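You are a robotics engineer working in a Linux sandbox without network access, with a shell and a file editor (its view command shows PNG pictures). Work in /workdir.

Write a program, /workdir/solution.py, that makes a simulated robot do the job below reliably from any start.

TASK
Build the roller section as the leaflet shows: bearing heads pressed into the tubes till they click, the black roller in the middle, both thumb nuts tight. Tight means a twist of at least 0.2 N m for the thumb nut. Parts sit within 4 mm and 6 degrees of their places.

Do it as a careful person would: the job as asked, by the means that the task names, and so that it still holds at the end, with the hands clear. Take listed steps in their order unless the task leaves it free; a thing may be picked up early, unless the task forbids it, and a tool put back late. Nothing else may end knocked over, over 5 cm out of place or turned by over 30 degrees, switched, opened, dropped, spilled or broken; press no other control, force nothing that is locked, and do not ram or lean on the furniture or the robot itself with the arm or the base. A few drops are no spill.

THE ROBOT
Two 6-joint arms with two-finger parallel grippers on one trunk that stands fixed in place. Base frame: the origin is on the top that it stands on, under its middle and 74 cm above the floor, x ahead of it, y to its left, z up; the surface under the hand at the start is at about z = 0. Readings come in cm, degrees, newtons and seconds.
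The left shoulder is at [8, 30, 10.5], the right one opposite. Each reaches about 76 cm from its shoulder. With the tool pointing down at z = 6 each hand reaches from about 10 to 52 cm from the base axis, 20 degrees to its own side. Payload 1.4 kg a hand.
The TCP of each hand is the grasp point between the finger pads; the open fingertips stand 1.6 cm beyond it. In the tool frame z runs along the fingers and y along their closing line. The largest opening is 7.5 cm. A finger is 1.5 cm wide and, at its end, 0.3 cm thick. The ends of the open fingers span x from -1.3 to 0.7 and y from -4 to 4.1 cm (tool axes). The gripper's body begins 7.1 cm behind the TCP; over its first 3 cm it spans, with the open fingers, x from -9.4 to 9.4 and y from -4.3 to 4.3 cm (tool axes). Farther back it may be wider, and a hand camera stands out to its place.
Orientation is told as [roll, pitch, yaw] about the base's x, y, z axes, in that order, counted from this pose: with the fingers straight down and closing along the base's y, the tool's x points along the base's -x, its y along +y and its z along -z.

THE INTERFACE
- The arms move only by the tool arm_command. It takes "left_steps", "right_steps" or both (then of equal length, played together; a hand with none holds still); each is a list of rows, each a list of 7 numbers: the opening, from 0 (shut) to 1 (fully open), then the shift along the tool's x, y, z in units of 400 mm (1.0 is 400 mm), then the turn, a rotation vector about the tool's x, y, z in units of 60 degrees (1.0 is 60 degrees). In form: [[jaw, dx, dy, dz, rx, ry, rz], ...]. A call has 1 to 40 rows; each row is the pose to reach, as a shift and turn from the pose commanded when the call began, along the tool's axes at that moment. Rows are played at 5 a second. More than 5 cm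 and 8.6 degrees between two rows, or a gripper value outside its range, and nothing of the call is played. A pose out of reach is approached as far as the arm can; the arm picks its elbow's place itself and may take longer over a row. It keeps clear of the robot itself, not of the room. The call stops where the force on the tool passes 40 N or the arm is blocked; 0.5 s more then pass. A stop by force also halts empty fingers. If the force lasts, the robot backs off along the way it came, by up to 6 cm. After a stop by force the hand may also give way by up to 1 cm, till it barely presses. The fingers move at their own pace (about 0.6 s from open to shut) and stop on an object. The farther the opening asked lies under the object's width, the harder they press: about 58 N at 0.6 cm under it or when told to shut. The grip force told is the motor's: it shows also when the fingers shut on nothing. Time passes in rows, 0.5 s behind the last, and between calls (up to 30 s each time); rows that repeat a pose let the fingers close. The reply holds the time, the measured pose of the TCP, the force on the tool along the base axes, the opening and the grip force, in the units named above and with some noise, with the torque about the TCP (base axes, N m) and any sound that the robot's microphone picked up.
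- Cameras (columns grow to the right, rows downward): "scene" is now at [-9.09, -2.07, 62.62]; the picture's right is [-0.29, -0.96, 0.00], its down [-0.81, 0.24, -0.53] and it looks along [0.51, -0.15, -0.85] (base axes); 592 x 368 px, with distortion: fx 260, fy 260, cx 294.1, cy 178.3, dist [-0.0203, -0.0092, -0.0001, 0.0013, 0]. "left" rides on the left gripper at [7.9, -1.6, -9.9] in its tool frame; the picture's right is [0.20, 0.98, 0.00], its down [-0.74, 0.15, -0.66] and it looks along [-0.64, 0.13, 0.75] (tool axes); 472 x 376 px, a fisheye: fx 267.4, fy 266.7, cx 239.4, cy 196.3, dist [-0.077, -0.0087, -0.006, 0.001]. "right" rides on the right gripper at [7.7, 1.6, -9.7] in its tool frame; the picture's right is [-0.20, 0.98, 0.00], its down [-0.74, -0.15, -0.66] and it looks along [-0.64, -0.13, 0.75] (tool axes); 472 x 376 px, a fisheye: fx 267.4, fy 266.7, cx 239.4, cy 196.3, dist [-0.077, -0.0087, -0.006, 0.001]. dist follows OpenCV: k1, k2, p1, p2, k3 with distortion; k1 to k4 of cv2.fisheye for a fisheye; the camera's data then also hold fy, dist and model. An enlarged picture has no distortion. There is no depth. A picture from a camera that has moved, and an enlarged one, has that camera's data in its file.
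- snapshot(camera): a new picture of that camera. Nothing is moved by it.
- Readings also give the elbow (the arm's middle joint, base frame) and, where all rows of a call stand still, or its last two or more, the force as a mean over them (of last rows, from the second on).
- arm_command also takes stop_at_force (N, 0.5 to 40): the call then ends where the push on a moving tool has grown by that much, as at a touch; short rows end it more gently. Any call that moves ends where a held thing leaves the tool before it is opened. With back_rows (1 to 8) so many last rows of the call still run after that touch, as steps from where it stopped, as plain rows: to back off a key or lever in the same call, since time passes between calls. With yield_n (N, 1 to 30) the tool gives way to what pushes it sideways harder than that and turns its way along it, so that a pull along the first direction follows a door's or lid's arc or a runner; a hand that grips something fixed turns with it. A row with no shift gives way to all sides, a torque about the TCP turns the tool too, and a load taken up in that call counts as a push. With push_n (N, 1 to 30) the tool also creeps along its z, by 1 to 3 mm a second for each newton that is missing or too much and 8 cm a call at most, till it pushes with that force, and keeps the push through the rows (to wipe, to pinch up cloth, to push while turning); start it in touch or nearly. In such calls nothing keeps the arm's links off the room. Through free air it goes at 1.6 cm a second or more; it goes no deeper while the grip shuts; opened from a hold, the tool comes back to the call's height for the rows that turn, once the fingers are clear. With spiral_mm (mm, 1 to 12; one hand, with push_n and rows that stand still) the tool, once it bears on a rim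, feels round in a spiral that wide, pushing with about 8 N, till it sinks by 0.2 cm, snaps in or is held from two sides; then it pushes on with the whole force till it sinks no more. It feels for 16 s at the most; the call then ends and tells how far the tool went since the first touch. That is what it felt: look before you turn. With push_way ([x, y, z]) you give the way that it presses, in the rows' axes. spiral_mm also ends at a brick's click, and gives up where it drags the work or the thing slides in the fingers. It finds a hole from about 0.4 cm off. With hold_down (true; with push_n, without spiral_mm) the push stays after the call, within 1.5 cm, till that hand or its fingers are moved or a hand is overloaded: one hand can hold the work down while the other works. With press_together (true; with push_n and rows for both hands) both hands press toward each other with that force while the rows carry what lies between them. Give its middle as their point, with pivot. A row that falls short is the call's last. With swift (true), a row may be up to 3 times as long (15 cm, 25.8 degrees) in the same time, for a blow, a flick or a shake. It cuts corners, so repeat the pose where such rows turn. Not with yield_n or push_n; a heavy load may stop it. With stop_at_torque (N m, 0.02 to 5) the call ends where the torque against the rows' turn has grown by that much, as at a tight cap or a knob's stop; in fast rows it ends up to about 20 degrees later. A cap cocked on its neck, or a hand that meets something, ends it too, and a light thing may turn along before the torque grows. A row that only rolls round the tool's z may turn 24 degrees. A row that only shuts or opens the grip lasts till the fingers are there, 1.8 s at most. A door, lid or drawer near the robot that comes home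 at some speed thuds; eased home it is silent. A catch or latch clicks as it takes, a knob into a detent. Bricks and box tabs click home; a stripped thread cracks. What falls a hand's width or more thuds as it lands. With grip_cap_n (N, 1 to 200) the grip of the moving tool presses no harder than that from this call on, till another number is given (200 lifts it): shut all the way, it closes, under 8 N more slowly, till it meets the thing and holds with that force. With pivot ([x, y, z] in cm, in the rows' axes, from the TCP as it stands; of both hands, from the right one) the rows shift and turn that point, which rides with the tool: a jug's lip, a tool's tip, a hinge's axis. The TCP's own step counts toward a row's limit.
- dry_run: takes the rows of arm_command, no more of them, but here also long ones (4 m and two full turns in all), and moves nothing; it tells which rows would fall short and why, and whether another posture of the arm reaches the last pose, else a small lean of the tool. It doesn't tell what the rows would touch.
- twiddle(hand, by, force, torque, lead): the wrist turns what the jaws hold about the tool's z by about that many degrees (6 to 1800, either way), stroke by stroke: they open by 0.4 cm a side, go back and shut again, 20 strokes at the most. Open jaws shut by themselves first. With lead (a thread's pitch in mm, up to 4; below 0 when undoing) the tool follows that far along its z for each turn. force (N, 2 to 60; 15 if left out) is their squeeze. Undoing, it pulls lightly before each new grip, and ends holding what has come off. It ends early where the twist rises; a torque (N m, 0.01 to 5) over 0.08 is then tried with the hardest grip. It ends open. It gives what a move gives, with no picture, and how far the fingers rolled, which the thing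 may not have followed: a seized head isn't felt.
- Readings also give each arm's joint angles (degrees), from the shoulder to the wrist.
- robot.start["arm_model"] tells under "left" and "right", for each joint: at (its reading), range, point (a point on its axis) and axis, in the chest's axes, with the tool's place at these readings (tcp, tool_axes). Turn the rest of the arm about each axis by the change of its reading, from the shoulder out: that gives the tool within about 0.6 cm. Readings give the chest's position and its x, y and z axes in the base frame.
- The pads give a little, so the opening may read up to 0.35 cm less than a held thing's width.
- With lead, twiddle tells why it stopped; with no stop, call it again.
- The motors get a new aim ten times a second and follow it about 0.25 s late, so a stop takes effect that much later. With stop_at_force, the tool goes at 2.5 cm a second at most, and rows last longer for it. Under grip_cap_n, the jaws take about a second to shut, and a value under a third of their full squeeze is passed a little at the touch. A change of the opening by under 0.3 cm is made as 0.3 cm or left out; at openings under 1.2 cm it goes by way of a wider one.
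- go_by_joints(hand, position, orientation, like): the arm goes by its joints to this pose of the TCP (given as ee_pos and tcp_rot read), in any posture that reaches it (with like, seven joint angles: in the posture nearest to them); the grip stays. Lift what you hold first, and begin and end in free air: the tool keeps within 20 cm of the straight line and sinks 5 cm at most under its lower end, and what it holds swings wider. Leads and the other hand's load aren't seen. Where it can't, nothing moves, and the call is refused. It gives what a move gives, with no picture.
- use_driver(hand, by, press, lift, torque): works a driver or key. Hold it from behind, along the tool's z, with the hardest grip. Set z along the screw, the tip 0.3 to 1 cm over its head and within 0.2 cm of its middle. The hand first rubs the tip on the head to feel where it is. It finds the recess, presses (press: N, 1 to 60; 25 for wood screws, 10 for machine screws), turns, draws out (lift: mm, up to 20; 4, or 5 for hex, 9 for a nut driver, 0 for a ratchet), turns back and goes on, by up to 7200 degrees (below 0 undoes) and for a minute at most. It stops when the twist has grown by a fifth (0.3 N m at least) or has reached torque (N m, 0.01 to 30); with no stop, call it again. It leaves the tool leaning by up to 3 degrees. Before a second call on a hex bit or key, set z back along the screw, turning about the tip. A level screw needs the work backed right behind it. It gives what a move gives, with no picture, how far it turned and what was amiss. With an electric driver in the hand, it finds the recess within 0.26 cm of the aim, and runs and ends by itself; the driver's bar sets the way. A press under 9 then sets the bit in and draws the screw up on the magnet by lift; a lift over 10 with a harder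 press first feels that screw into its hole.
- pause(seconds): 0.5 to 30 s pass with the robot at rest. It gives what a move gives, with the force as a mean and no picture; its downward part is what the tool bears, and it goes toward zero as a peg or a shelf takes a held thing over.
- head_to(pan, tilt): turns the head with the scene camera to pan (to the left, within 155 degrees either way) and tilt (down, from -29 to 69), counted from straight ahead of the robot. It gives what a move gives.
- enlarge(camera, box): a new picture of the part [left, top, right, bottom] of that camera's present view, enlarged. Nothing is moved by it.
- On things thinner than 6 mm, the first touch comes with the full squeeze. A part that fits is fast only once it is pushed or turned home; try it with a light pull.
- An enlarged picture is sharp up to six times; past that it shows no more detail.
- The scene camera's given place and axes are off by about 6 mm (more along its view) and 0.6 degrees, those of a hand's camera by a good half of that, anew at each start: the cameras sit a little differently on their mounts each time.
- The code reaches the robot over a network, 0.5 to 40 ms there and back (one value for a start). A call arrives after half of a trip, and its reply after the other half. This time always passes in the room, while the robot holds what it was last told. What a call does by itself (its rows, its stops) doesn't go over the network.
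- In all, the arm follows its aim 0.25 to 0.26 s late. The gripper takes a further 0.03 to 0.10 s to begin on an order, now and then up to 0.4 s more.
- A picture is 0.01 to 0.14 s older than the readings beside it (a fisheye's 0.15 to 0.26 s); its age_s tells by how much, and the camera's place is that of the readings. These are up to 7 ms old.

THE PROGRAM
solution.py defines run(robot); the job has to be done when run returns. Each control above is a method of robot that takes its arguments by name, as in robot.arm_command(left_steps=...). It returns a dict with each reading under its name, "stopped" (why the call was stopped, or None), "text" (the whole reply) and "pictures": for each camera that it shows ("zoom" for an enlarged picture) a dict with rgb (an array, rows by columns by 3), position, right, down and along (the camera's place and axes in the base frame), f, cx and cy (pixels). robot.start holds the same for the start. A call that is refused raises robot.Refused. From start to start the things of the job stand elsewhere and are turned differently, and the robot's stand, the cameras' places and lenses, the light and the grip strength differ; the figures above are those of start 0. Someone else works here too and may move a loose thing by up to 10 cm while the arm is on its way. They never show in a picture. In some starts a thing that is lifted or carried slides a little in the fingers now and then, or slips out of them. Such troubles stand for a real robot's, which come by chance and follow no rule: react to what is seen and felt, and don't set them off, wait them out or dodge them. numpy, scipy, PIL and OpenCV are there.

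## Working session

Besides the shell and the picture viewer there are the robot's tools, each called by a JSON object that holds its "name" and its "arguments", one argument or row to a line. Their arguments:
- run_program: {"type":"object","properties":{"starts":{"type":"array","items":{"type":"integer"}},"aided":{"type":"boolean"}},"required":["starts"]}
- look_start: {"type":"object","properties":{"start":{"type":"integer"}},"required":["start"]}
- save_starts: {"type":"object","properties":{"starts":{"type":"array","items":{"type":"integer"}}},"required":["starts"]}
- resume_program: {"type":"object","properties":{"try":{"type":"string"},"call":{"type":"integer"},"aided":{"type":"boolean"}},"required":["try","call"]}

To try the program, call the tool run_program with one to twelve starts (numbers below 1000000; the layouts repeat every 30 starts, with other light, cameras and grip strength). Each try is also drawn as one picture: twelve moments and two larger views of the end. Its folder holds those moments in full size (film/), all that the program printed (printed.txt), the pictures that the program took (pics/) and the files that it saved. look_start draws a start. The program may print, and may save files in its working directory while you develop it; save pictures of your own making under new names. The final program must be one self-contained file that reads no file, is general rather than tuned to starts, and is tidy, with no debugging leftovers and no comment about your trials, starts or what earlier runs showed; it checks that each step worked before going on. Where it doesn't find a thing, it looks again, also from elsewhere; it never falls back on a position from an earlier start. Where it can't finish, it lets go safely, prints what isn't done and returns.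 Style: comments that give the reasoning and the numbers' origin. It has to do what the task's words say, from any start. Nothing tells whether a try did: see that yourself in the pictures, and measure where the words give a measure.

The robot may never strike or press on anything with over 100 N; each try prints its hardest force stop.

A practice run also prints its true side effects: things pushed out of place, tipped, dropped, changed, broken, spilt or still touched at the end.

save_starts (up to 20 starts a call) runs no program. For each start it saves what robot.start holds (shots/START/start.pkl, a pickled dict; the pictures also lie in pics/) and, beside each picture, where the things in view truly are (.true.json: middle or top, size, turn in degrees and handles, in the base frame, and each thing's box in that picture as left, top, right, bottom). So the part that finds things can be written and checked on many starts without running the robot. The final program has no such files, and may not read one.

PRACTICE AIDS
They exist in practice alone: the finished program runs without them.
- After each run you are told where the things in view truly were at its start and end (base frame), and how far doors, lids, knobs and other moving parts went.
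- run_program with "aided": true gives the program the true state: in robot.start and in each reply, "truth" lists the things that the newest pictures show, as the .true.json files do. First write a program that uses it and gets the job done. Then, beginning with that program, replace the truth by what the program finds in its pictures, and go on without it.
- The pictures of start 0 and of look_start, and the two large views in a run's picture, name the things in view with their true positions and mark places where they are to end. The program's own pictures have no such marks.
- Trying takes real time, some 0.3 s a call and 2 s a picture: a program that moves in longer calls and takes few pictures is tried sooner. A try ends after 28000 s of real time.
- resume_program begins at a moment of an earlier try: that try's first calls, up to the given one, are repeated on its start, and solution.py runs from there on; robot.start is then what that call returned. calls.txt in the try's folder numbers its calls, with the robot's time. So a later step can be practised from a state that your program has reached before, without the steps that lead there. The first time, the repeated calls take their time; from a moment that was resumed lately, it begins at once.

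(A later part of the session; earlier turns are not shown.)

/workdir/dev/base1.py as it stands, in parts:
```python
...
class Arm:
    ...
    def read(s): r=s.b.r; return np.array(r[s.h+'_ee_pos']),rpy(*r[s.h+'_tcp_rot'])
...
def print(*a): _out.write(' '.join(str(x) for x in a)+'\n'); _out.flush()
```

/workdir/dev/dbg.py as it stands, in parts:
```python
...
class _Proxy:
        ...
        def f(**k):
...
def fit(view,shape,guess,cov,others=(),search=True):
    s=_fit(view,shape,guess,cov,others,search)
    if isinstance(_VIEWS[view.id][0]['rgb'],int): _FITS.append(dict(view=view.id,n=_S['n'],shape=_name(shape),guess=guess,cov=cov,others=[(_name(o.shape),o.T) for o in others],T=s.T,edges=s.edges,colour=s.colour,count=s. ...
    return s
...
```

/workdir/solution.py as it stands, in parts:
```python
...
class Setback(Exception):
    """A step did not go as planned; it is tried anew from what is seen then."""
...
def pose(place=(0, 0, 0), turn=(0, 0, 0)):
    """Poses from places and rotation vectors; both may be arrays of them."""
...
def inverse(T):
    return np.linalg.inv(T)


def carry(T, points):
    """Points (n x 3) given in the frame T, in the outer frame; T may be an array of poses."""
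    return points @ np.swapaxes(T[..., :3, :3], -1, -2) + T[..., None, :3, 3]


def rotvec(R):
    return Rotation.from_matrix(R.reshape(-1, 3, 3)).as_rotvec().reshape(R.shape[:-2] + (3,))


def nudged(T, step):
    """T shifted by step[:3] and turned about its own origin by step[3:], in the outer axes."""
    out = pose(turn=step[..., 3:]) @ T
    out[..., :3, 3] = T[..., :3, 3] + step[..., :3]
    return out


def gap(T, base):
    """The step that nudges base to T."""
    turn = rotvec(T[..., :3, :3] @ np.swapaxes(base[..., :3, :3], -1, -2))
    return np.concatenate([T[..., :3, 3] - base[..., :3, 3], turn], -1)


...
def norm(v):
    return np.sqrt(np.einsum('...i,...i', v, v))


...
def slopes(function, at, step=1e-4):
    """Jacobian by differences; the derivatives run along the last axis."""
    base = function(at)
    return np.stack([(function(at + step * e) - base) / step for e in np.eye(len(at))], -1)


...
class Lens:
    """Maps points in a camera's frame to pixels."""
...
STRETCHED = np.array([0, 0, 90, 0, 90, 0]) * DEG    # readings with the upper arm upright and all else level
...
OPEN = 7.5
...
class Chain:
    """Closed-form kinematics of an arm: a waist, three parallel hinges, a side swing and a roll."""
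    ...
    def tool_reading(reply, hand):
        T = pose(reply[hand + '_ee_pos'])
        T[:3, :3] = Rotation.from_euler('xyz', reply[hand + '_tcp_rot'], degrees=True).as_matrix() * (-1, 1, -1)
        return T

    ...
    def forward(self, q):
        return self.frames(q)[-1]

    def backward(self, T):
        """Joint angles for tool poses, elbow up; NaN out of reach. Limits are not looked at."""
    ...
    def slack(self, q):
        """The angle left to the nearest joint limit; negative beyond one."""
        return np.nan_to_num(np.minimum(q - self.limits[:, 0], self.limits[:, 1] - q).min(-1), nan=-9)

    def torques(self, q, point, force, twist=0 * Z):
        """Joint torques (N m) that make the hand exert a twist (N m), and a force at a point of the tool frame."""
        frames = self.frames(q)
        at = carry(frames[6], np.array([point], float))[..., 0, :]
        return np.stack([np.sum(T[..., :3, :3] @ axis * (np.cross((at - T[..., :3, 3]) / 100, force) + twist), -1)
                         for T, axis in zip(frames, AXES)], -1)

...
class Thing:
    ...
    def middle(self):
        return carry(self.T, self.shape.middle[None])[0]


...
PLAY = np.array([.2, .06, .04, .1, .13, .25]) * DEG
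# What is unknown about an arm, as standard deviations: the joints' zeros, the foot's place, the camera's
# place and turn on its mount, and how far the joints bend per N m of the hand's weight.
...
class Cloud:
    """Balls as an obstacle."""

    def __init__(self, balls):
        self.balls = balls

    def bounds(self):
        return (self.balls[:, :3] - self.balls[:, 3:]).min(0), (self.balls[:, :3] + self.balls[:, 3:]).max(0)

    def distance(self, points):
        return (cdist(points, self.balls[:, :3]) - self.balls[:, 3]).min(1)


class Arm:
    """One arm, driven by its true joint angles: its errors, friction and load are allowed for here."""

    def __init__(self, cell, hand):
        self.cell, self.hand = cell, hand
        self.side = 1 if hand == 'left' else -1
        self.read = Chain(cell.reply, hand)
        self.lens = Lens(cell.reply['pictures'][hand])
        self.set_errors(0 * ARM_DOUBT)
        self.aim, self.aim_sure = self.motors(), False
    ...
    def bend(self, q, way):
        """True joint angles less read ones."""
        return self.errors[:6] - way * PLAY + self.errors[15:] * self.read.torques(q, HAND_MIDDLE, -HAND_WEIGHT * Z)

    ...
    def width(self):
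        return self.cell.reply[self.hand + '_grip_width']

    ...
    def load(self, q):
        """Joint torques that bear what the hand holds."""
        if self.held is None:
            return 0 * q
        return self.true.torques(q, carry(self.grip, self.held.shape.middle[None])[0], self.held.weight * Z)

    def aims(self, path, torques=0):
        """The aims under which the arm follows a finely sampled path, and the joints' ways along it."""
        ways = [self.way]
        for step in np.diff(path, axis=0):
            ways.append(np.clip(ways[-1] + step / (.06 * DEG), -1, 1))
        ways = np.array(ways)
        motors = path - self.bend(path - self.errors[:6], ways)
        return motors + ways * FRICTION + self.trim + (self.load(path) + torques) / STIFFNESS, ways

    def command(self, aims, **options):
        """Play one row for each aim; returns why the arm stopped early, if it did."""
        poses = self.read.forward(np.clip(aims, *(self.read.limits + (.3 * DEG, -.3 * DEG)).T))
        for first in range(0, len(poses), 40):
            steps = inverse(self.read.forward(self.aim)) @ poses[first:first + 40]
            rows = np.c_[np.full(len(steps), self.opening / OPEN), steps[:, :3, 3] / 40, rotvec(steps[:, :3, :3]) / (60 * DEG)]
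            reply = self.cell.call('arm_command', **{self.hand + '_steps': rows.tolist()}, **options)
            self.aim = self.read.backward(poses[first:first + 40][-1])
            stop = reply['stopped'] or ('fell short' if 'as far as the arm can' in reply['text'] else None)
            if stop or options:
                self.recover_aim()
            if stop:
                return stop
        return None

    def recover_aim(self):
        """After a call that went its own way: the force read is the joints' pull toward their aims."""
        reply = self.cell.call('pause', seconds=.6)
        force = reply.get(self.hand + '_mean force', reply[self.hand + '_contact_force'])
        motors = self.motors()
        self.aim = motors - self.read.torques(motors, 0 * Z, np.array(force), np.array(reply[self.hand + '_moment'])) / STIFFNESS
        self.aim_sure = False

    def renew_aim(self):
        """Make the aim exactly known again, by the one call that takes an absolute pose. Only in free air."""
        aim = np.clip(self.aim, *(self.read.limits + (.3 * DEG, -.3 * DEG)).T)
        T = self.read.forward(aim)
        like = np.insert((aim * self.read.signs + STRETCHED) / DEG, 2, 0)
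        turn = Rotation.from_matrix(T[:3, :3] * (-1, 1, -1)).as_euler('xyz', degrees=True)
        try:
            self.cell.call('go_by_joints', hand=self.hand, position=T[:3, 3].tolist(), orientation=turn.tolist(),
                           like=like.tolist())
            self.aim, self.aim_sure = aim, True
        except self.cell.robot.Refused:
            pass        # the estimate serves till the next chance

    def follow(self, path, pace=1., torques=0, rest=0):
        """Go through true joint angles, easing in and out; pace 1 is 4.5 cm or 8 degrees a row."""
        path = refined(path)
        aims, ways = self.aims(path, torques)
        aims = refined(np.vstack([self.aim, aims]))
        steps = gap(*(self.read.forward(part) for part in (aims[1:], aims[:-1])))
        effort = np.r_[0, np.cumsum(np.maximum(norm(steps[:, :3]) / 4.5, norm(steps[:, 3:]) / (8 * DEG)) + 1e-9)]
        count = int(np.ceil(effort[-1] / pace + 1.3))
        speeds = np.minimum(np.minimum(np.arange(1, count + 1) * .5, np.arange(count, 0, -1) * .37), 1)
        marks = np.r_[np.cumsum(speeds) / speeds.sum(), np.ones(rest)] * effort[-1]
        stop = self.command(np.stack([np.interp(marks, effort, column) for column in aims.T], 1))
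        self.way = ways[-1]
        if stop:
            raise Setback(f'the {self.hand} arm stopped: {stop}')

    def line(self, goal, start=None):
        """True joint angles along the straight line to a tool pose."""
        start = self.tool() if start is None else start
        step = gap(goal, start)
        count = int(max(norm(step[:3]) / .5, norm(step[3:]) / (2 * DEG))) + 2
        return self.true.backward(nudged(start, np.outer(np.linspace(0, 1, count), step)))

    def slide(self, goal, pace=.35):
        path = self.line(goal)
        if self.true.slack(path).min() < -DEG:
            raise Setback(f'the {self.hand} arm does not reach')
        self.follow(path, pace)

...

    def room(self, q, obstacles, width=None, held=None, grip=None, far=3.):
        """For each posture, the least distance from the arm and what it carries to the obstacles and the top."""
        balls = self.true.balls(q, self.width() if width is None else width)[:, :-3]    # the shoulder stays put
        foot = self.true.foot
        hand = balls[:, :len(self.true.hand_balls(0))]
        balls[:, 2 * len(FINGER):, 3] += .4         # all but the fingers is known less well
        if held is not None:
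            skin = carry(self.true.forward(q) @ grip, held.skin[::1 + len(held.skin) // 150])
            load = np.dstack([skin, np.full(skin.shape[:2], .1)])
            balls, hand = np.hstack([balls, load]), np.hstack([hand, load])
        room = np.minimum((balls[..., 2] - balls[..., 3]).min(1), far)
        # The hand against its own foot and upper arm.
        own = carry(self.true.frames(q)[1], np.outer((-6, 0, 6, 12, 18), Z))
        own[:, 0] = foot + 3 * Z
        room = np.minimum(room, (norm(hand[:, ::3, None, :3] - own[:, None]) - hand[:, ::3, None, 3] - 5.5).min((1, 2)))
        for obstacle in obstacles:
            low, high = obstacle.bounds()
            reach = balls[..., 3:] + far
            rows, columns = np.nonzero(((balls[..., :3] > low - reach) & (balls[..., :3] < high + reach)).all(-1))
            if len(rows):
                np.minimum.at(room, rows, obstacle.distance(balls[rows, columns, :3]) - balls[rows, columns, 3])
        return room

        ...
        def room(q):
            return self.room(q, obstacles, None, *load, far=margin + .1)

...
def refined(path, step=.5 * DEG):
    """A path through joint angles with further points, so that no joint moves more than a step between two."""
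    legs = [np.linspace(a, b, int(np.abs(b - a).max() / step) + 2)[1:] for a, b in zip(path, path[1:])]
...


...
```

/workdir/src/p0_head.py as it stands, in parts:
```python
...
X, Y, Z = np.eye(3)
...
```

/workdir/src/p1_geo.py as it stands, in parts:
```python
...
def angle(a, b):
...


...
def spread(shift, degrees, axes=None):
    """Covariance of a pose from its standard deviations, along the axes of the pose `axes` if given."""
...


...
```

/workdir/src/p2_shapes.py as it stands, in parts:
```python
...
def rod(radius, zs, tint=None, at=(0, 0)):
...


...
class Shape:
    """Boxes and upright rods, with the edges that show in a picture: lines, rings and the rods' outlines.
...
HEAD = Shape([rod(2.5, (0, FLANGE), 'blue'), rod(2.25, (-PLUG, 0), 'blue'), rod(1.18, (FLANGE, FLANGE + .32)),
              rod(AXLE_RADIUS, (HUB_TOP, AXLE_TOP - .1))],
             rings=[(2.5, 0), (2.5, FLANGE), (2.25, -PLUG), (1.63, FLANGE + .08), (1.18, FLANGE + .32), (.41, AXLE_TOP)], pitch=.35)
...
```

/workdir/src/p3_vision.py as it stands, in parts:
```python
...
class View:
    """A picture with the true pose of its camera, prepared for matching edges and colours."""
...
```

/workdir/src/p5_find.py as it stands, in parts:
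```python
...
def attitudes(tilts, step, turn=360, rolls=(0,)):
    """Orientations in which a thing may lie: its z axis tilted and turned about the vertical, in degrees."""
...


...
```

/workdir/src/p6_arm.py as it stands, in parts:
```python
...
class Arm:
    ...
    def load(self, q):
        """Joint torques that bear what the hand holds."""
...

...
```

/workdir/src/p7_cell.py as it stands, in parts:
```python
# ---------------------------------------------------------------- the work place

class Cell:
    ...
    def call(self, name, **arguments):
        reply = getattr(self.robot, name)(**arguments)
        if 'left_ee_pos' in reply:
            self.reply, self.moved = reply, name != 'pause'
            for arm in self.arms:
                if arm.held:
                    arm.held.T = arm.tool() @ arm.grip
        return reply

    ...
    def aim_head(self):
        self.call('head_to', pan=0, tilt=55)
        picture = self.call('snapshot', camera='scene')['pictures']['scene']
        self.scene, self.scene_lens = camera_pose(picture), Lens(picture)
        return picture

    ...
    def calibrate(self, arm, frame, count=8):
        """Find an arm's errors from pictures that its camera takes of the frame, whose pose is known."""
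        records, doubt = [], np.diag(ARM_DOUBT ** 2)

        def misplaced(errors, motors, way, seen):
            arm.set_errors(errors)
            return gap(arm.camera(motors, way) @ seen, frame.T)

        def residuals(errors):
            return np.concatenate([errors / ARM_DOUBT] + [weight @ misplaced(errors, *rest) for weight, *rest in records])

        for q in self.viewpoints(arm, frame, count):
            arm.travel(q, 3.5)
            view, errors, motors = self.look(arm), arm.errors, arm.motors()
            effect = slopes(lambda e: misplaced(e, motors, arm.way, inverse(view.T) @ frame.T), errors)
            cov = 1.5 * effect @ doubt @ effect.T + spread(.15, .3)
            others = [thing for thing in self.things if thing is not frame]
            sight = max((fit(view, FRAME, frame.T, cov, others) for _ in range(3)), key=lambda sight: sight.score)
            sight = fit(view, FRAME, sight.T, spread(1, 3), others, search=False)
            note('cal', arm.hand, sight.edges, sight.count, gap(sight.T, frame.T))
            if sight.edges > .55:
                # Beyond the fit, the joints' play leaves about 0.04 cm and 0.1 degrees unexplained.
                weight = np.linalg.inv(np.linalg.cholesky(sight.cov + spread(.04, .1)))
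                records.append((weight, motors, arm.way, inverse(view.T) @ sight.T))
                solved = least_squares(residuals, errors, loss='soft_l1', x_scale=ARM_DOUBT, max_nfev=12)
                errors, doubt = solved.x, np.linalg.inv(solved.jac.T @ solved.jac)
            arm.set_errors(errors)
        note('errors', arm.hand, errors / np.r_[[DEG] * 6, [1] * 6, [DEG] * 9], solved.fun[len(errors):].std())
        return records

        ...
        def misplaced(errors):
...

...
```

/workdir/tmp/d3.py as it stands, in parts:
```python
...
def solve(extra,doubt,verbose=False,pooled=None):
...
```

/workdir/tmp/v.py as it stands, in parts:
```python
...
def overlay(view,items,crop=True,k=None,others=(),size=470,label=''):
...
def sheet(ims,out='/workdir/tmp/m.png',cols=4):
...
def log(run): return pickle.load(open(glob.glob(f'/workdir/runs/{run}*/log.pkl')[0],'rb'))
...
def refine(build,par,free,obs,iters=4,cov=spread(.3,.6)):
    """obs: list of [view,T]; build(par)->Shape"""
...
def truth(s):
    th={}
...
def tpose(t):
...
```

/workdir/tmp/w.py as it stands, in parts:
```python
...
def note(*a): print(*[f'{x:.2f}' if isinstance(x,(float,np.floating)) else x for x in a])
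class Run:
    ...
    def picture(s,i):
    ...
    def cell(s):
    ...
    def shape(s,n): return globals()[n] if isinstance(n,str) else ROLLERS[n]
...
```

View /workdir/tmp/m.png

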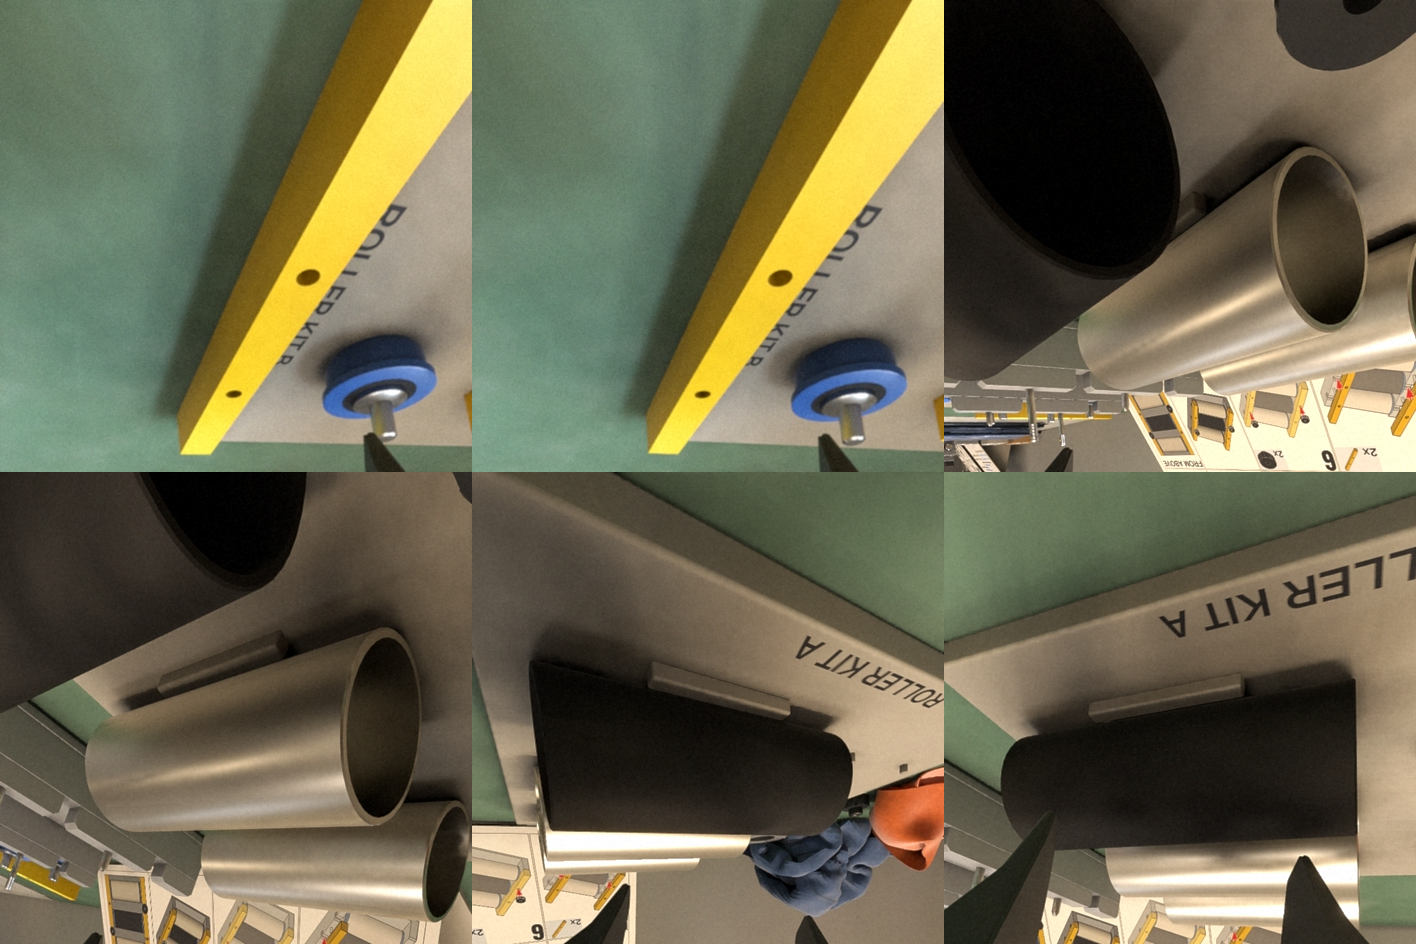

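```bash
cd /workdir; cat > tmp/d9.py <<'E'
import pickle,numpy as np
np.set_printoptions(precision=2,suppress=True,linewidth=200)
DEG=np.pi/180
seg=pickle.load(open('/workdir/tmp/seg.pkl','rb'))
rows=[]
for a,b in zip(seg,seg[1:]):
    if len(a['aims'])>4 and len(b['aims'])==1 and b['i']==a['i']+1 and a['h']==b['h']:
        d=(a['aims'][-1]-a['aims'][-3])/DEG; rows.append((a['s']*2+(a['h']=='left'),d,(b['aims'][0]-b['q'])/DEG,(b['aims'][0]-b['q0'])/DEG,b['tq'],b['q']))
K,Dd,E,E0,TQ,Q=(np.array(x) for x in zip(*rows)); print(len(K))
for j in range(6):
    m=abs(Dd[:,j])>1.; s=np.sign(Dd[m,j]); t=abs(TQ[m,j])
    for nm,e in (('after pause',E),('at reply',E0)):
        A=np.c_[s,s*t,np.ones(m.sum()),TQ[m,j],Dd[m,j]]; 
        if j in(0,5): A[:,1]=A[:,3]=0
        x=np.linalg.lstsq(A,e[m,j],rcond=None)[0]; r=e[m,j]-A@x
        print(j,nm,m.sum(),'f,f/tq,b,b/tq,speed',x,r.std().round(2),'tq',np.percentile(t,[5,50,95]),'per-arm f',np.std([np.mean((r*s)[K[m]==k]) for k in set(K)]).round(2),'b',np.std([np.mean(r[K[m]==k]) for k in set(K)]).round(2))
E
python tmp/d9.py
```

```text
192
0 after pause 153 f,f/tq,b,b/tq,speed [ 0.3  -0.    0.01  0.    0.  ] 0.19 tq [0. 0. 0.] per-arm f 0.08 b 0.04
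0 at reply 153 f,f/tq,b,b/tq,speed [ 0.31 -0.    0.01  0.    0.  ] 0.19 tq [0. 0. 0.] per-arm f 0.08 b 0.05
1 after pause 149 f,f/tq,b,b/tq,speed [ 0.06  0.25 -0.07  0.01  0.01] 0.27 tq [1.67 2.81 4.52] per-arm f 0.08 b 0.07
1 at reply 149 f,f/tq,b,b/tq,speed [ 0.11  0.26 -0.14  0.03  0.01] 0.27 tq [1.67 2.81 4.52] per-arm f 0.07 b 0.06
2 after pause 164 f,f/tq,b,b/tq,speed [ 0.43  0.11 -0.17  0.    0.01] 0.47 tq [2.07 2.83 3.62] per-arm f 0.16 b 0.15
2 at reply 164 f,f/tq,b,b/tq,speed [ 0.4   0.16 -0.22  0.01  0.01] 0.48 tq [2.07 2.83 3.62] per-arm f 0.18 b 0.15
3 after pause 138 f,f/tq,b,b/tq,speed [0.45 0.49 0.01 0.06 0.01] 0.35 tq [0.05 0.54 1.26] per-arm f 0.11 b 0.14
3 at reply 138 f,f/tq,b,b/tq,speed [ 0.42  0.57 -0.03  0.11  0.1 ] 0.34 tq [0.05 0.54 1.26] per-arm f 0.09 b 0.16
4 after pause 161 f,f/tq,b,b/tq,speed [ 0.55  0.74  0.   -0.3   0.  ] 0.18 tq [0.02 0.3  0.54] per-arm f 0.1 b 0.04
4 at reply 161 f,f/tq,b,b/tq,speed [ 0.54  0.75 -0.02 -0.16  0.09] 0.2 tq [0.02 0.3  0.54] per-arm f 0.12 b 0.03
5 after pause 166 f,f/tq,b,b/tq,speed [ 0.55 -0.    0.03  0.    0.01] 0.25 tq [0. 0. 0.] per-arm f 0.09 b 0.07
5 at reply 166 f,f/tq,b,b/tq,speed [ 0.55 -0.    0.02  0.    0.1 ] 0.25 tq [0. 0. 0.] per-arm f 0.11 b 0.06
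```

```bash
cd /workdir; cat > src/p6_arm.py <<'E'
# ---------------------------------------------------------------- driving an arm

# Each joint acts as a spring toward its aim; the force readings give the stiffness (N m per radian).
STIFFNESS = np.array([80, 80, 80, 10, 10, 10])
# How far a joint comes to rest behind its aim, unloaded and per N m that it bears, and how much that scatters.
FRICTION, LOAD_FRICTION = np.array([[.35, .1, .45, .45, .55, .6], [0, .27, .12, .5, .7, 0]]) * DEG
SCATTER = .13 * DEG
# How far a link trails its motor, and how far it sags per N m.
PLAY, SAG = np.array([[.17, .03, .01, .04, .06, .06], [0, .08, 0, .45, .55, 0]]) * DEG
HAND_WEIGHT, HAND_MIDDLE = 10, (-4.4, 0, -10)
# What is unknown about an arm, as standard deviations: the joints' zeros, the foot's place and tilt, and the
# camera's place and turn on its mount.
ARM_DOUBT = np.r_[np.array([.7, .7, .6, 3.5, 2, 3.5]) * DEG, 1.4, .6, .5, np.array([.3, 1.1, .01]) * DEG,
                  .35, .35, .7, np.full(3, .3 * DEG)]
JOINT_SETS = (np.arange(64)[:, None] >> np.arange(6)) % 2


class Cloud:
    """Balls as an obstacle."""

    def __init__(self, balls):
        self.balls = balls

    def bounds(self):
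        return (self.balls[:, :3] - self.balls[:, 3:]).min(0), (self.balls[:, :3] + self.balls[:, 3:]).max(0)

    def distance(self, points):
        return (cdist(points, self.balls[:, :3]) - self.balls[:, 3]).min(1)


class Arm:
    """One arm, driven by its true joint angles: its errors, friction and load are allowed for here."""

    def __init__(self, cell, hand):
        self.cell, self.hand = cell, hand
        self.side = 1 if hand == 'left' else -1
        self.read = Chain(cell.reply, hand)
        self.lens = Lens(cell.reply['pictures'][hand])
        self.set_errors(0 * ARM_DOUBT)
        self.motors = self.aim = self.read.backward(Chain.tool_reading(cell.reply, hand))
        self.aim_sure = False
        self.way = np.zeros(6)          # the side of its play on which each motor stands, -1 to 1
        self.trim = np.zeros(6)         # the part of the load that is not accounted for, as an angle
        self.opening = OPEN
        self.held, self.grip = None, np.eye(4)

    def set_errors(self, errors):
        self.errors, self.true = errors, copy.copy(self.read)
        self.true.foot = nudged(self.read.foot, errors[6:12])
        self.true.mount = self.read.mount @ pose(errors[12:15], errors[15:])
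        self.true.limits = self.read.limits + errors[:6, None]

    def sense(self):
        motors = self.read.backward(Chain.tool_reading(self.cell.reply, self.hand))
        self.motors, self.way = motors, np.clip(self.way + (motors - self.motors) / PLAY, -1, 1)
        if self.held:
            self.held.T = self.tool() @ self.grip

    def load(self, q):
        """Joint torques that bear what the hand holds."""
        if self.held is None:
            return 0 * q
        return self.true.torques(q, carry(self.grip, self.held.shape.middle[None])[0], self.held.weight * Z)

    def burden(self, q):
        """Joint torques that bear the hand with its load; the robot itself allows for the hand alone."""
        return self.true.torques(q, HAND_MIDDLE, HAND_WEIGHT * Z) + self.load(q)

    def bend(self, q, way):
        """True joint angles less read ones."""
        return self.errors[:6] - way * PLAY - SAG * self.burden(q)

    def q(self):
        return self.motors + self.bend(self.motors + self.errors[:6], self.way)

    def tool(self):
        return self.true.forward(self.q())

    def camera(self):
        return self.tool() @ self.true.mount

    def width(self):
        return self.cell.reply[self.hand + '_grip_width']

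    def balls(self):
        return self.true.balls(self.q(), self.width())

    def friction(self, q):
        return FRICTION + LOAD_FRICTION * np.abs(self.burden(q))

    def aims(self, path, torques=0):
        """The aims under which the arm follows a finely sampled path, and the joints' ways along it."""
        ways = [self.way]
        for step in np.diff(path, axis=0):
            ways.append(np.clip(ways[-1] + step / (.06 * DEG), -1, 1))
        ways = np.array(ways)
        pull = ways * self.friction(path) + self.trim + (self.load(path) + torques) / STIFFNESS
        return path - self.bend(path, ways) + pull, ways

    def within_limits(self, aims):
        return np.clip(aims, *(self.read.limits + (.3 * DEG, -.3 * DEG)).T)

    def command(self, aims, **options):
        """Play one row for each aim; returns why the arm stopped early, if it did."""
        aims = self.within_limits(aims)
        for part in np.split(aims, range(40, len(aims), 40)):
            steps = inverse(self.read.forward(self.aim)) @ self.read.forward(part)
            rows = np.c_[np.full(len(part), self.opening / OPEN), steps[:, :3, 3] / 40, rotvec(steps[:, :3, :3]) / (60 * DEG)]
            reply = self.cell.call('arm_command', **{self.hand + '_steps': rows.tolist()}, **options)
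            self.aim = part[-1]
            stop = reply['stopped'] or ('fell short' if 'as far as the arm can' in reply['text'] else None)
            if stop or options:
                self.recover_aim()
            if stop:
                return stop
        return None

    def recover_aim(self):
        """After a call that went its own way: the force read is the joints' pull toward their aims."""
        reply = self.cell.call('pause', seconds=.6)
        force = reply.get(self.hand + '_mean force', reply[self.hand + '_contact_force'])
        pull = self.read.torques(self.motors, 0 * Z, np.array(force), np.array(reply[self.hand + '_moment']))
        self.aim, self.aim_sure = self.motors - pull / STIFFNESS, False

    def renew_aim(self):
        """Make the aim exactly known again, by the one call that takes an absolute pose. Only in free air."""
        aim = self.within_limits(self.aim)
        T = self.read.forward(aim)
        like = np.insert((aim * self.read.signs + STRETCHED) / DEG, 2, 0)
        turn = Rotation.from_matrix(T[:3, :3] * (-1, 1, -1)).as_euler('xyz', degrees=True)
        try:
            self.cell.call('go_by_joints', hand=self.hand, position=T[:3, 3].tolist(), orientation=turn.tolist(),
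                           like=like.tolist())
            self.aim, self.aim_sure = aim, True
        except self.cell.robot.Refused:
            pass        # the estimate serves till the next chance

    def drive(self, aims, pace=1., rest=0):
        """Go through aims, easing in and out; pace 1 is 4.5 cm or 8 degrees a row."""
        aims = refined(np.vstack([self.aim, aims]))
        steps = gap(*(self.read.forward(part) for part in (aims[1:], aims[:-1])))
        effort = np.r_[0, np.cumsum(np.maximum(norm(steps[:, :3]) / 4.5, norm(steps[:, 3:]) / (8 * DEG)) + 1e-9)]
        count = int(np.ceil(effort[-1] / pace + 1.3))
        speeds = np.minimum(np.minimum(np.arange(1, count + 1) * .5, np.arange(count, 0, -1) * .37), 1)
        marks = np.r_[np.cumsum(speeds) / speeds.sum(), np.ones(rest)] * effort[-1]
        stop = self.command(np.stack([np.interp(marks, effort, column) for column in aims.T], 1))
        if stop:
            raise Setback(f'the {self.hand} arm stopped: {stop}')

    def follow(self, path, pace=1., torques=0, rest=1):
        """Go through true joint angles."""
        aims, ways = self.aims(refined(path), torques)
        self.drive(aims, pace, rest)
        self.way = np.where(np.abs(path - path[-1]).max(0) > 2 * DEG, ways[-1], self.way)
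        self.sense()

    def line(self, goal, start=None):
        """True joint angles along the straight line to a tool pose."""
        start = self.tool() if start is None else start
        step = gap(goal, start)
        count = int(max(norm(step[:3]) / .5, norm(step[3:]) / (2 * DEG))) + 2
        return self.true.backward(nudged(start, np.outer(np.linspace(0, 1, count), step)))

    def slide(self, goal, pace=.3):
        path = self.line(goal)
        if self.true.slack(path).min() < -DEG:
            raise Setback(f'the {self.hand} arm does not reach')
        self.follow(path, pace)

    def settle(self, goal, points=np.zeros((1, 3)), within=.07, tries=6, upright=.4):
        """Bring some points of the tool frame to where the goal has them; returns the miss in cm.

        Each joint that moves adds its scatter, so as few as serve are moved. The others' aims are put in the
        middle of their friction, where they stay still. Height counts by the factor `upright`.
        """
        def miss(q):
            T = self.true.forward(q)
            apart = (carry(goal, points) - carry(T, points)) * (1, 1, upright) / np.sqrt(len(points))
            return np.r_[apart.ravel(), 3.5 * gap(goal, T)[3:]]

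        urge = np.zeros(6)
        for attempt in range(tries + 1):
            q, before = self.q(), self.motors
            error = miss(q)
            note('   settle', norm(error), gap(goal, self.tool())[:3])
            if norm(error) < within or attempt == tries or not norm(error) < 4:
                return norm(error)
            effects = -slopes(miss, q) * JOINT_SETS[1:, None]
            steps = np.linalg.solve(np.swapaxes(effects, 1, 2) @ effects + np.eye(6), (error @ effects)[..., None])
            left = ((error - (effects @ steps)[..., 0]) ** 2).sum(1) + .6 * SCATTER ** 2 * (effects ** 2).sum((1, 2))
            step = steps[left.argmin(), :, 0]
            way = np.sign(step)
            urge = np.where(urge * way > 0, urge, 0)
            step += np.abs(way) * (way - self.way) * PLAY
            pull = way * self.friction(q) + self.load(q) / STIFFNESS
            aim = before + step + pull + self.trim + urge - way * SCATTER
            stop = self.command(np.array([aim, aim]))
            if stop:
                raise Setback(f'the {self.hand} arm stopped: {stop}')
            moved = way * (self.motors - before) > .08 * DEG
            self.trim += moved * .4 * (aim - self.motors - pull - self.trim)
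            urge = np.where(moved, urge / 2, urge + way * .17 * DEG)

    def jaws(self, opening):
        self.opening = float(np.clip(opening, 0, OPEN))
        self.command(np.array([self.aim] * 2))

E
python - <<'E'
s=open('/workdir/solution.py').read()
a=s.index("    def room(self, q"); b=s.index("# ---------------------------------------------------------------- the work place")
t=s[a:b].replace("foot = self.true.foot\n","foot = self.true.foot[:3, 3]\n")
open('/workdir/src/p6_arm.py','a').write(t)
s=open('/workdir/src/p7_cell.py').read()
s=s.replace("""                if arm.held:
                    arm.held.T = arm.tool() @ arm.grip
""","""                arm.sense()
""")
s=s.replace("""            return gap(arm.camera(motors, way) @ seen, frame.T)
""","""            q = motors + arm.bend(motors + errors[:6], way)
            return gap(arm.true.forward(q) @ arm.true.mount @ seen, frame.T)
""").replace("arm.errors, arm.motors()","arm.errors, arm.motors")
s=s.replace("""            return np.concatenate([errors / ARM_DOUBT] + [weight @ misplaced(errors, *rest) for weight, *rest in records])
""","""            weights, *rest = map(np.array, zip(*records))
            return np.r_[errors / ARM_DOUBT, np.einsum('nij,nj->ni', weights, misplaced(errors, *rest)).ravel()]
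""").replace("np.r_[[DEG] * 6, [1] * 6, [DEG] * 9]","np.r_[[DEG] * 6, [1] * 3, [DEG] * 3, [1] * 3, [DEG] * 3]")
open('/workdir/src/p7_cell.py','w').write(s)
E
cat > tmp/e1.py <<'E'
exec(open('/workdir/tmp/w.py').read())
# recalibrate the 013 runs, recompute hand view poses in the true frame
out=[]
for s in (0,2,8,14,17,18):
    R=Run(f'013_start{s}'); c=R.cell(); F=R.extra['frame']; th=truth(s)
    for a in c.arms:
        W,M,Wy,S=(np.array(x) for x in zip(*R.extra['cal'+a.hand]))
        def res(e):
            a.set_errors(e); return np.r_[e/ARM_DOUBT,np.einsum('nij,nj->ni',W,gap(a.true.forward(M+a.bend(M+e[:6],Wy))@a.true.mount@S,F)).ravel()]
        r=least_squares(res,0*ARM_DOUBT,x_scale=ARM_DOUBT); a.set_errors(r.x); print(s,a.hand,r.fun[18:].std().round(2),end='; ')
    p=0; pv={v[0]['rgb']:i for i,v in enumerate(R.views)}
    for n,k,r in R.log[1:]:
        if 'left_ee_pos' in r:
            c.reply=r; [a.sense() for a in c.arms]
        p+=len(r.get('pictures') or {})
        if n=='enlarge' and k['camera']!='scene':
            a=getattr(c,k['camera']); i=pv[p]; out.append((s,i-33,R.picture(i),a.camera(),c.balls()))
    Ft=tpose([t for t in th if t['name']=='roller frame'][0])[1]; print(F[:3,3]-Ft[:3,3],np.arctan2(F[1,0],F[0,0])/DEG,np.arctan2(Ft[1,0],Ft[0,0])/DEG)
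pickle.dump(out,open('tmp/zooms.pkl','wb'))
E
python tmp/e1.py
```

```text
0 left 0.78; 0 right 1.15; [ 0.07 -0.42 -0.  ] -2.3772019227164014 -2.0000000000000027
2 left 0.73; 2 right 0.68; [ 0.64 -0.05 -0.  ] 1.0300739174273414 0.0
8 left 0.62; 8 right 0.75; [-0.37  0.15 -0.  ] -0.15699353864350152 0.0
14 left 0.71; 14 right 0.75; [ 0.17 -0.34 -0.  ] 84.28851500801585 -96.00000000000004
17 left 0.66; 17 right 1.03; [-0.01 -0.17 -0.  ] -3.0999468334879725 -3.000000000000004
18 left 0.66; 18 right 0.67; [-0.47 -0.51  0.  ] 1.6350727908913871 -179.00000000000003
```

```bash
cd /workdir; cat > tmp/e2.py <<'E'
exec(open('/workdir/tmp/w.py').read())
Zs=pickle.load(open('tmp/zooms.pkl','rb'))
def near(s,name):
    t=min((t for t in truth(s) if t['name']==name),key=lambda t:t['centre'][0]); return t,tpose(t)[1]
def head(p):
    return Shape([rod(2.5,(0,p['fl']),'blue'),rod(p['pr'],(-p['pl']+p['pc'],0),'blue'),rod(p['hr'],(p['fl'],p['ht'])),rod(p['ar'],(p['ab'],p['at']-.1))],
      rings=[(2.5,0),(2.5,p['fl']),(p['pb'],-p['pl']),(p['br'],p['fl']),(p['hr'],p['ht']),(p['hr'],p['fl']),(p['ar'],p['ab']),(p['tr'],p['at'])],pitch=.25)
obs=[]
for s,k,pic,T,B in Zs:
    if k<3:
        t,P=near(s,'bearing head')
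        if t['tilt']>0 or s==8: continue
        v=View(pic,T,B); f=fit(v,HEAD,P,spread((.5,.5,.15),1)); obs.append([v,f.T]); print(s,k,f.T[:3,3],round(f.edges,2),angle(f.T[:3,2],Z)/DEG)
par=dict(fl=.4,pr=2.28,pl=1.25,pc=.2,pb=2.15,hr=1.15,ht=.7,ar=.45,ab=.9,at=2.65,tr=.36,br=1.6)
refine(head,par,[k for k in par if k!='pc'],obs,iters=8,cov=spread(.2,.4))
print([o[1][2,3].round(2) for o in obs])
sheet([overlay(o[0],[(head(par),o[1])]) for o in obs[:9]],cols=3)
E
python tmp/e2.py
```

```text
0 0 [ 30.14 -26.22   2.71] 0.78 0.3823721953614772
0 1 [ 30.12 -26.18   2.77] 0.79 0.2829569279703173
0 2 [ 29.95 -26.11   2.73] 0.8 0.1776898371412288
2 0 [ 30.62 -39.04   2.77] 0.8 0.29434748531998456
2 1 [ 30.7  -39.17   2.75] 0.78 0.3370753400991637
2 2 [ 30.65 -39.13   2.76] 0.8 0.20423317312410905
14 0 [ 26.41 -30.31   2.56] 0.8 0.4881220536173291
14 1 [ 26.53 -30.32   2.7 ] 0.81 0.2545217427331542
14 2 [ 26.4  -30.33   2.51] 0.81 0.33690079809623524
17 0 [ 29.3  -18.81   2.74] 0.79 0.2608205930206648
17 1 [ 29.51 -18.92   2.76] 0.79 0.2718364416381842
17 2 [ 29.52 -18.9    2.78] 0.81 0.2787727284597065
0 0.586 {'fl': 0.361, 'pr': 2.222, 'pl': 1.318, 'pb': 2.1, 'hr': 1.17, 'ht': 0.675, 'ar': 0.476, 'ab': 0.828, 'at': 2.579, 'tr': 0.317, 'br': 1.603}
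1 0.71 {'fl': 0.356, 'pr': 2.232, 'pl': 1.38, 'pb': 2.048, 'hr': 1.186, 'ht': 0.694, 'ar': 0.5, 'ab': 0.796, 'at': 2.553, 'tr': 0.285, 'br': 1.605}
2 0.787 {'fl': 0.357, 'pr': 2.233, 'pl': 1.42, 'pb': 2.006, 'hr': 1.193, 'ht': 0.699, 'ar': 0.498, 'ab': 0.803, 'at': 2.531, 'tr': 0.289, 'br': 1.607}
3 0.79 {'fl': 0.356, 'pr': 2.233, 'pl': 1.413, 'pb': 2.019, 'hr': 1.194, 'ht': 0.7, 'ar': 0.499, 'ab': 0.801, 'at': 2.509, 'tr': 0.314, 'br': 1.608}
4 0.785 {'fl': 0.346, 'pr': 2.238, 'pl': 1.413, 'pb': 2.019, 'hr': 1.196, 'ht': 0.7, 'ar': 0.499, 'ab': 0.805, 'at': 2.445, 'tr': 0.409, 'br': 1.597}
5 0.813 {'fl': 0.347, 'pr': 2.237, 'pl': 1.416, 'pb': 2.015, 'hr': 1.198, 'ht': 0.701, 'ar': 0.499, 'ab': 0.805, 'at': 2.46, 'tr': 0.395, 'br': 1.59}
6 0.816 {'fl': 0.346, 'pr': 2.236, 'pl': 1.413, 'pb': 2.019, 'hr': 1.198, 'ht': 0.701, 'ar': 0.499, 'ab': 0.805, 'at': 2.456, 'tr': 0.398, 'br': 1.584}
7 0.82 {'fl': 0.346, 'pr': 2.237, 'pl': 1.416, 'pb': 2.015, 'hr': 1.198, 'ht': 0.701, 'ar': 0.499, 'ab': 0.805, 'at': 2.459, 'tr': 0.398, 'br': 1.579}
sd [0.004, 0.007, 0.015, 0.018, 0.003, 0.005, 0.003, 0.007, 0.006, 0.005, 0.004]
[np.float64(2.71), np.float64(2.77), np.float64(2.72), np.float64(2.77), np.float64(2.77), np.float64(2.78), np.float64(2.56), np.float64(2.72), np.float64(2.53), np.float64(2.74), np.float64(2.78), np.float64(2.78)]
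```

View /workdir/tmp/m.png

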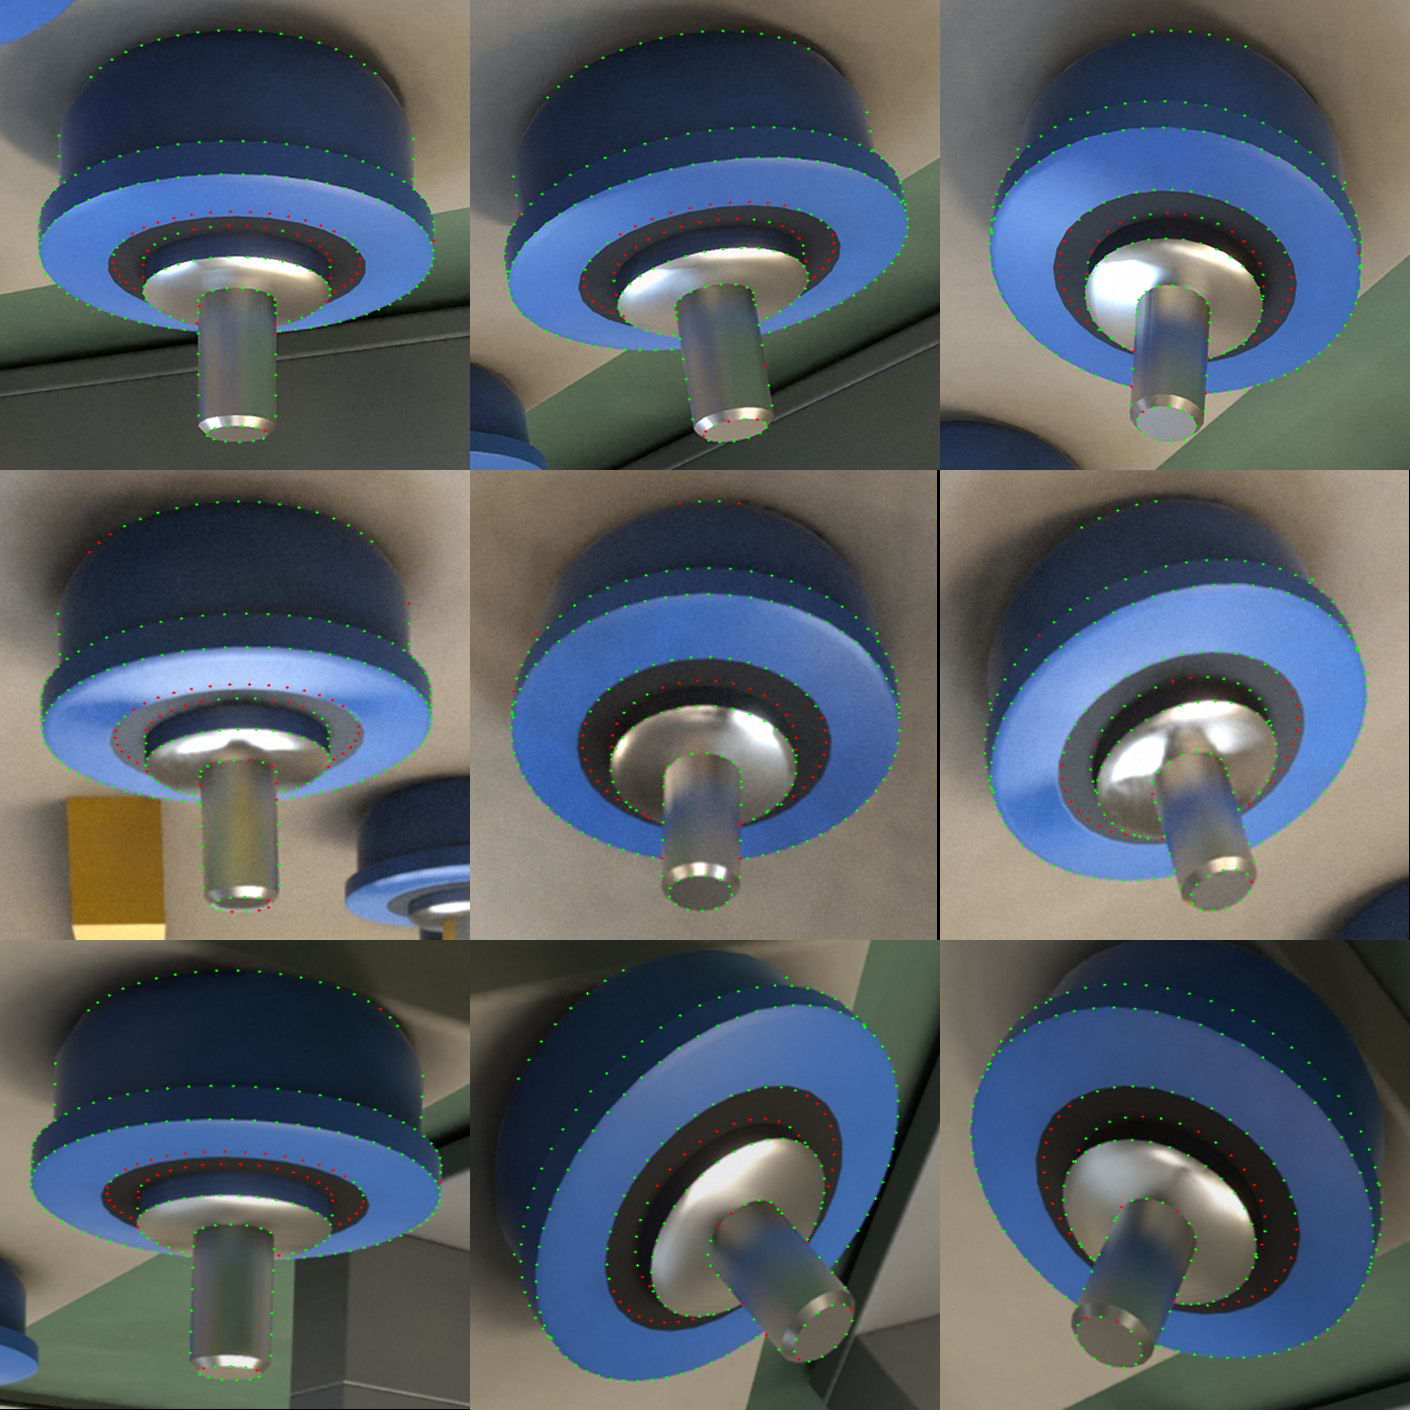

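```bash
cd /workdir; cat > tmp/e3.py <<'E'
exec(open('/workdir/tmp/w.py').read())
Zs=pickle.load(open('tmp/zooms.pkl','rb'))
def near(s,name):
    t=min((t for t in truth(s) if t['name']==name),key=lambda t:t['centre'][0]); return t,tpose(t)[1]
def nut(p):
    return Shape([rod(p['r'],(p['c'],1.8),'dark'),rod(p['cr'],(0,p['c']),'dark')],
      rings=[(p['r'],p['c']),(p['r'],1.8),(p['cr'],0),(p['cr'],p['c']),(p['h'],0),(p['h'],1.8)],pitch=.15)
par=dict(r=1.31,c=.7,cr=.68,h=.3); obs=[]; ims=[]
for s,k,pic,T,B in Zs:
    if 6<=k<9:
        t,P=near(s,'thumb nut'); v=View(pic,T,B); c=np.array(t['centre'])
        fs=[fit(v,nut(par),pose(c)@w@pose(-.9*Z),spread((.4,.4,.15),12 if t['tilt'] else 1)) for w in attitudes([t['tilt']],30)]
        f=max(fs,key=lambda f:f.score); print(s,k,t['tilt'],round(f.edges,2),round(f.colour,2),angle(f.T[:3,2],Z)/DEG,carry(f.T,.9*Z[None])[0])
        if f.edges>.45: obs.append([v,f.T])
refine(nut,par,list(par),obs,iters=5,cov=spread(.2,2))
sheet([overlay(o[0],[(nut(par),o[1])],size=350) for o in obs[:16]],cols=4)
def tube(p): return Shape([rod(2.5,(-6.5,6.5),'plain')],rings=[(r,z) for r in (2.5,p['i']) for z in (-6.5,6.5)],pitch=.3)
obs=[]; par=dict(i=2.28)
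for s,k,pic,T,B in Zs:
    if 9<=k<12:
        t,P=near(s,'steel roller tube'); v=View(pic,T,B); f=fit(v,tube(par),P,spread((.4,.4,.15),1)); print(s,k,round(f.edges,2),f.T[:3,3]); obs.append([v,f.T])
refine(tube,par,['i'],obs,iters=3)
E
python tmp/e3.py
```

```text
0 6 57 0.6 0.82 56.53314147727256 [28.9  33.65  1.41]
0 7 57 0.64 0.84 56.03667967948616 [28.83 33.71  1.4 ]
0 8 57 0.79 0.81 57.564377007564474 [29.18 33.7   1.35]
2 6 0 0.86 0.87 0.2571304160307249 [33.49 25.36  2.28]
2 7 0 0.52 0.35 0.11122440738796141 [33.41 25.4   2.16]
2 8 0 0.74 0.79 0.5009526955747494 [33.42 25.37  2.19]
8 6 0 0.78 0.98 0.3983372598071918 [21.8  24.71  2.33]
8 7 0 0.77 1.0 1.0314339934846517 [21.68 24.81  2.14]
8 8 0 0.71 0.93 0.4344176924165638 [21.79 24.73  2.27]
14 6 64 0.79 0.86 64.60087193697102 [23.25 22.68  1.33]
14 7 64 0.75 0.91 64.66858093458697 [23.21 22.66  1.31]
14 8 64 0.78 0.95 64.91370060254275 [23.31 22.65  1.33]
17 6 48 0.7 0.58 49.565861231144474 [22.85 46.38  1.19]
17 7 48 0.71 0.46 49.08429062449679 [22.79 46.46  1.3 ]
17 8 48 0.67 0.62 20.919858304094586 [22.26 46.18  1.28]
18 6 17 0.72 0.98 17.66735636407237 [22.77 40.98  1.32]
18 7 17 0.74 0.98 17.67075922613656 [22.69 40.98  1.31]
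18 8 17 0.75 1.0 17.97497895026664 [22.73 40.87  1.34]
0 0.728 {'r': 1.316, 'c': 0.701, 'cr': 0.683, 'h': 0.346}
1 0.794 {'r': 1.321, 'c': 0.697, 'cr': 0.685, 'h': 0.337}
2 0.796 {'r': 1.324, 'c': 0.695, 'cr': 0.684, 'h': 0.34}
3 0.801 {'r': 1.318, 'c': 0.692, 'cr': 0.688, 'h': 0.339}
4 0.798 {'r': 1.314, 'c': 0.691, 'cr': 0.689, 'h': 0.338}
sd [0.005, 0.004, 0.006, 0.002]
0 9 0.61 [38.02 13.88  3.82]
0 10 0.77 [37.93 13.88  3.81]
0 11 0.81 [38.06 13.77  3.77]
2 9 0.73 [38.24 14.59  3.86]
2 10 0.84 [38.23 14.62  3.86]
2 11 0.94 [38.23 14.61  3.84]
8 9 0.74 [35.01  9.19  3.45]
8 10 0.81 [33.63  9.07  3.86]
8 11 0.97 [33.64  9.11  3.77]
14 9 0.48 [38.33  9.61  3.74]
14 10 0.85 [38.3   9.46  3.83]
14 11 0.82 [38.32  9.54  3.71]
17 9 0.78 [37.85 28.97  3.85]
17 10 0.8 [37.77 28.91  3.85]
17 11 0.93 [37.83 29.    3.78]
18 9 0.77 [37.41 23.61  3.94]
18 10 0.92 [37.45 23.61  3.87]
18 11 0.91 [37.38 23.7   3.85]
0 0.812 {'i': 2.276}
1 0.812 {'i': 2.276}
2 0.812 {'i': 2.277}
sd [0.004]
```

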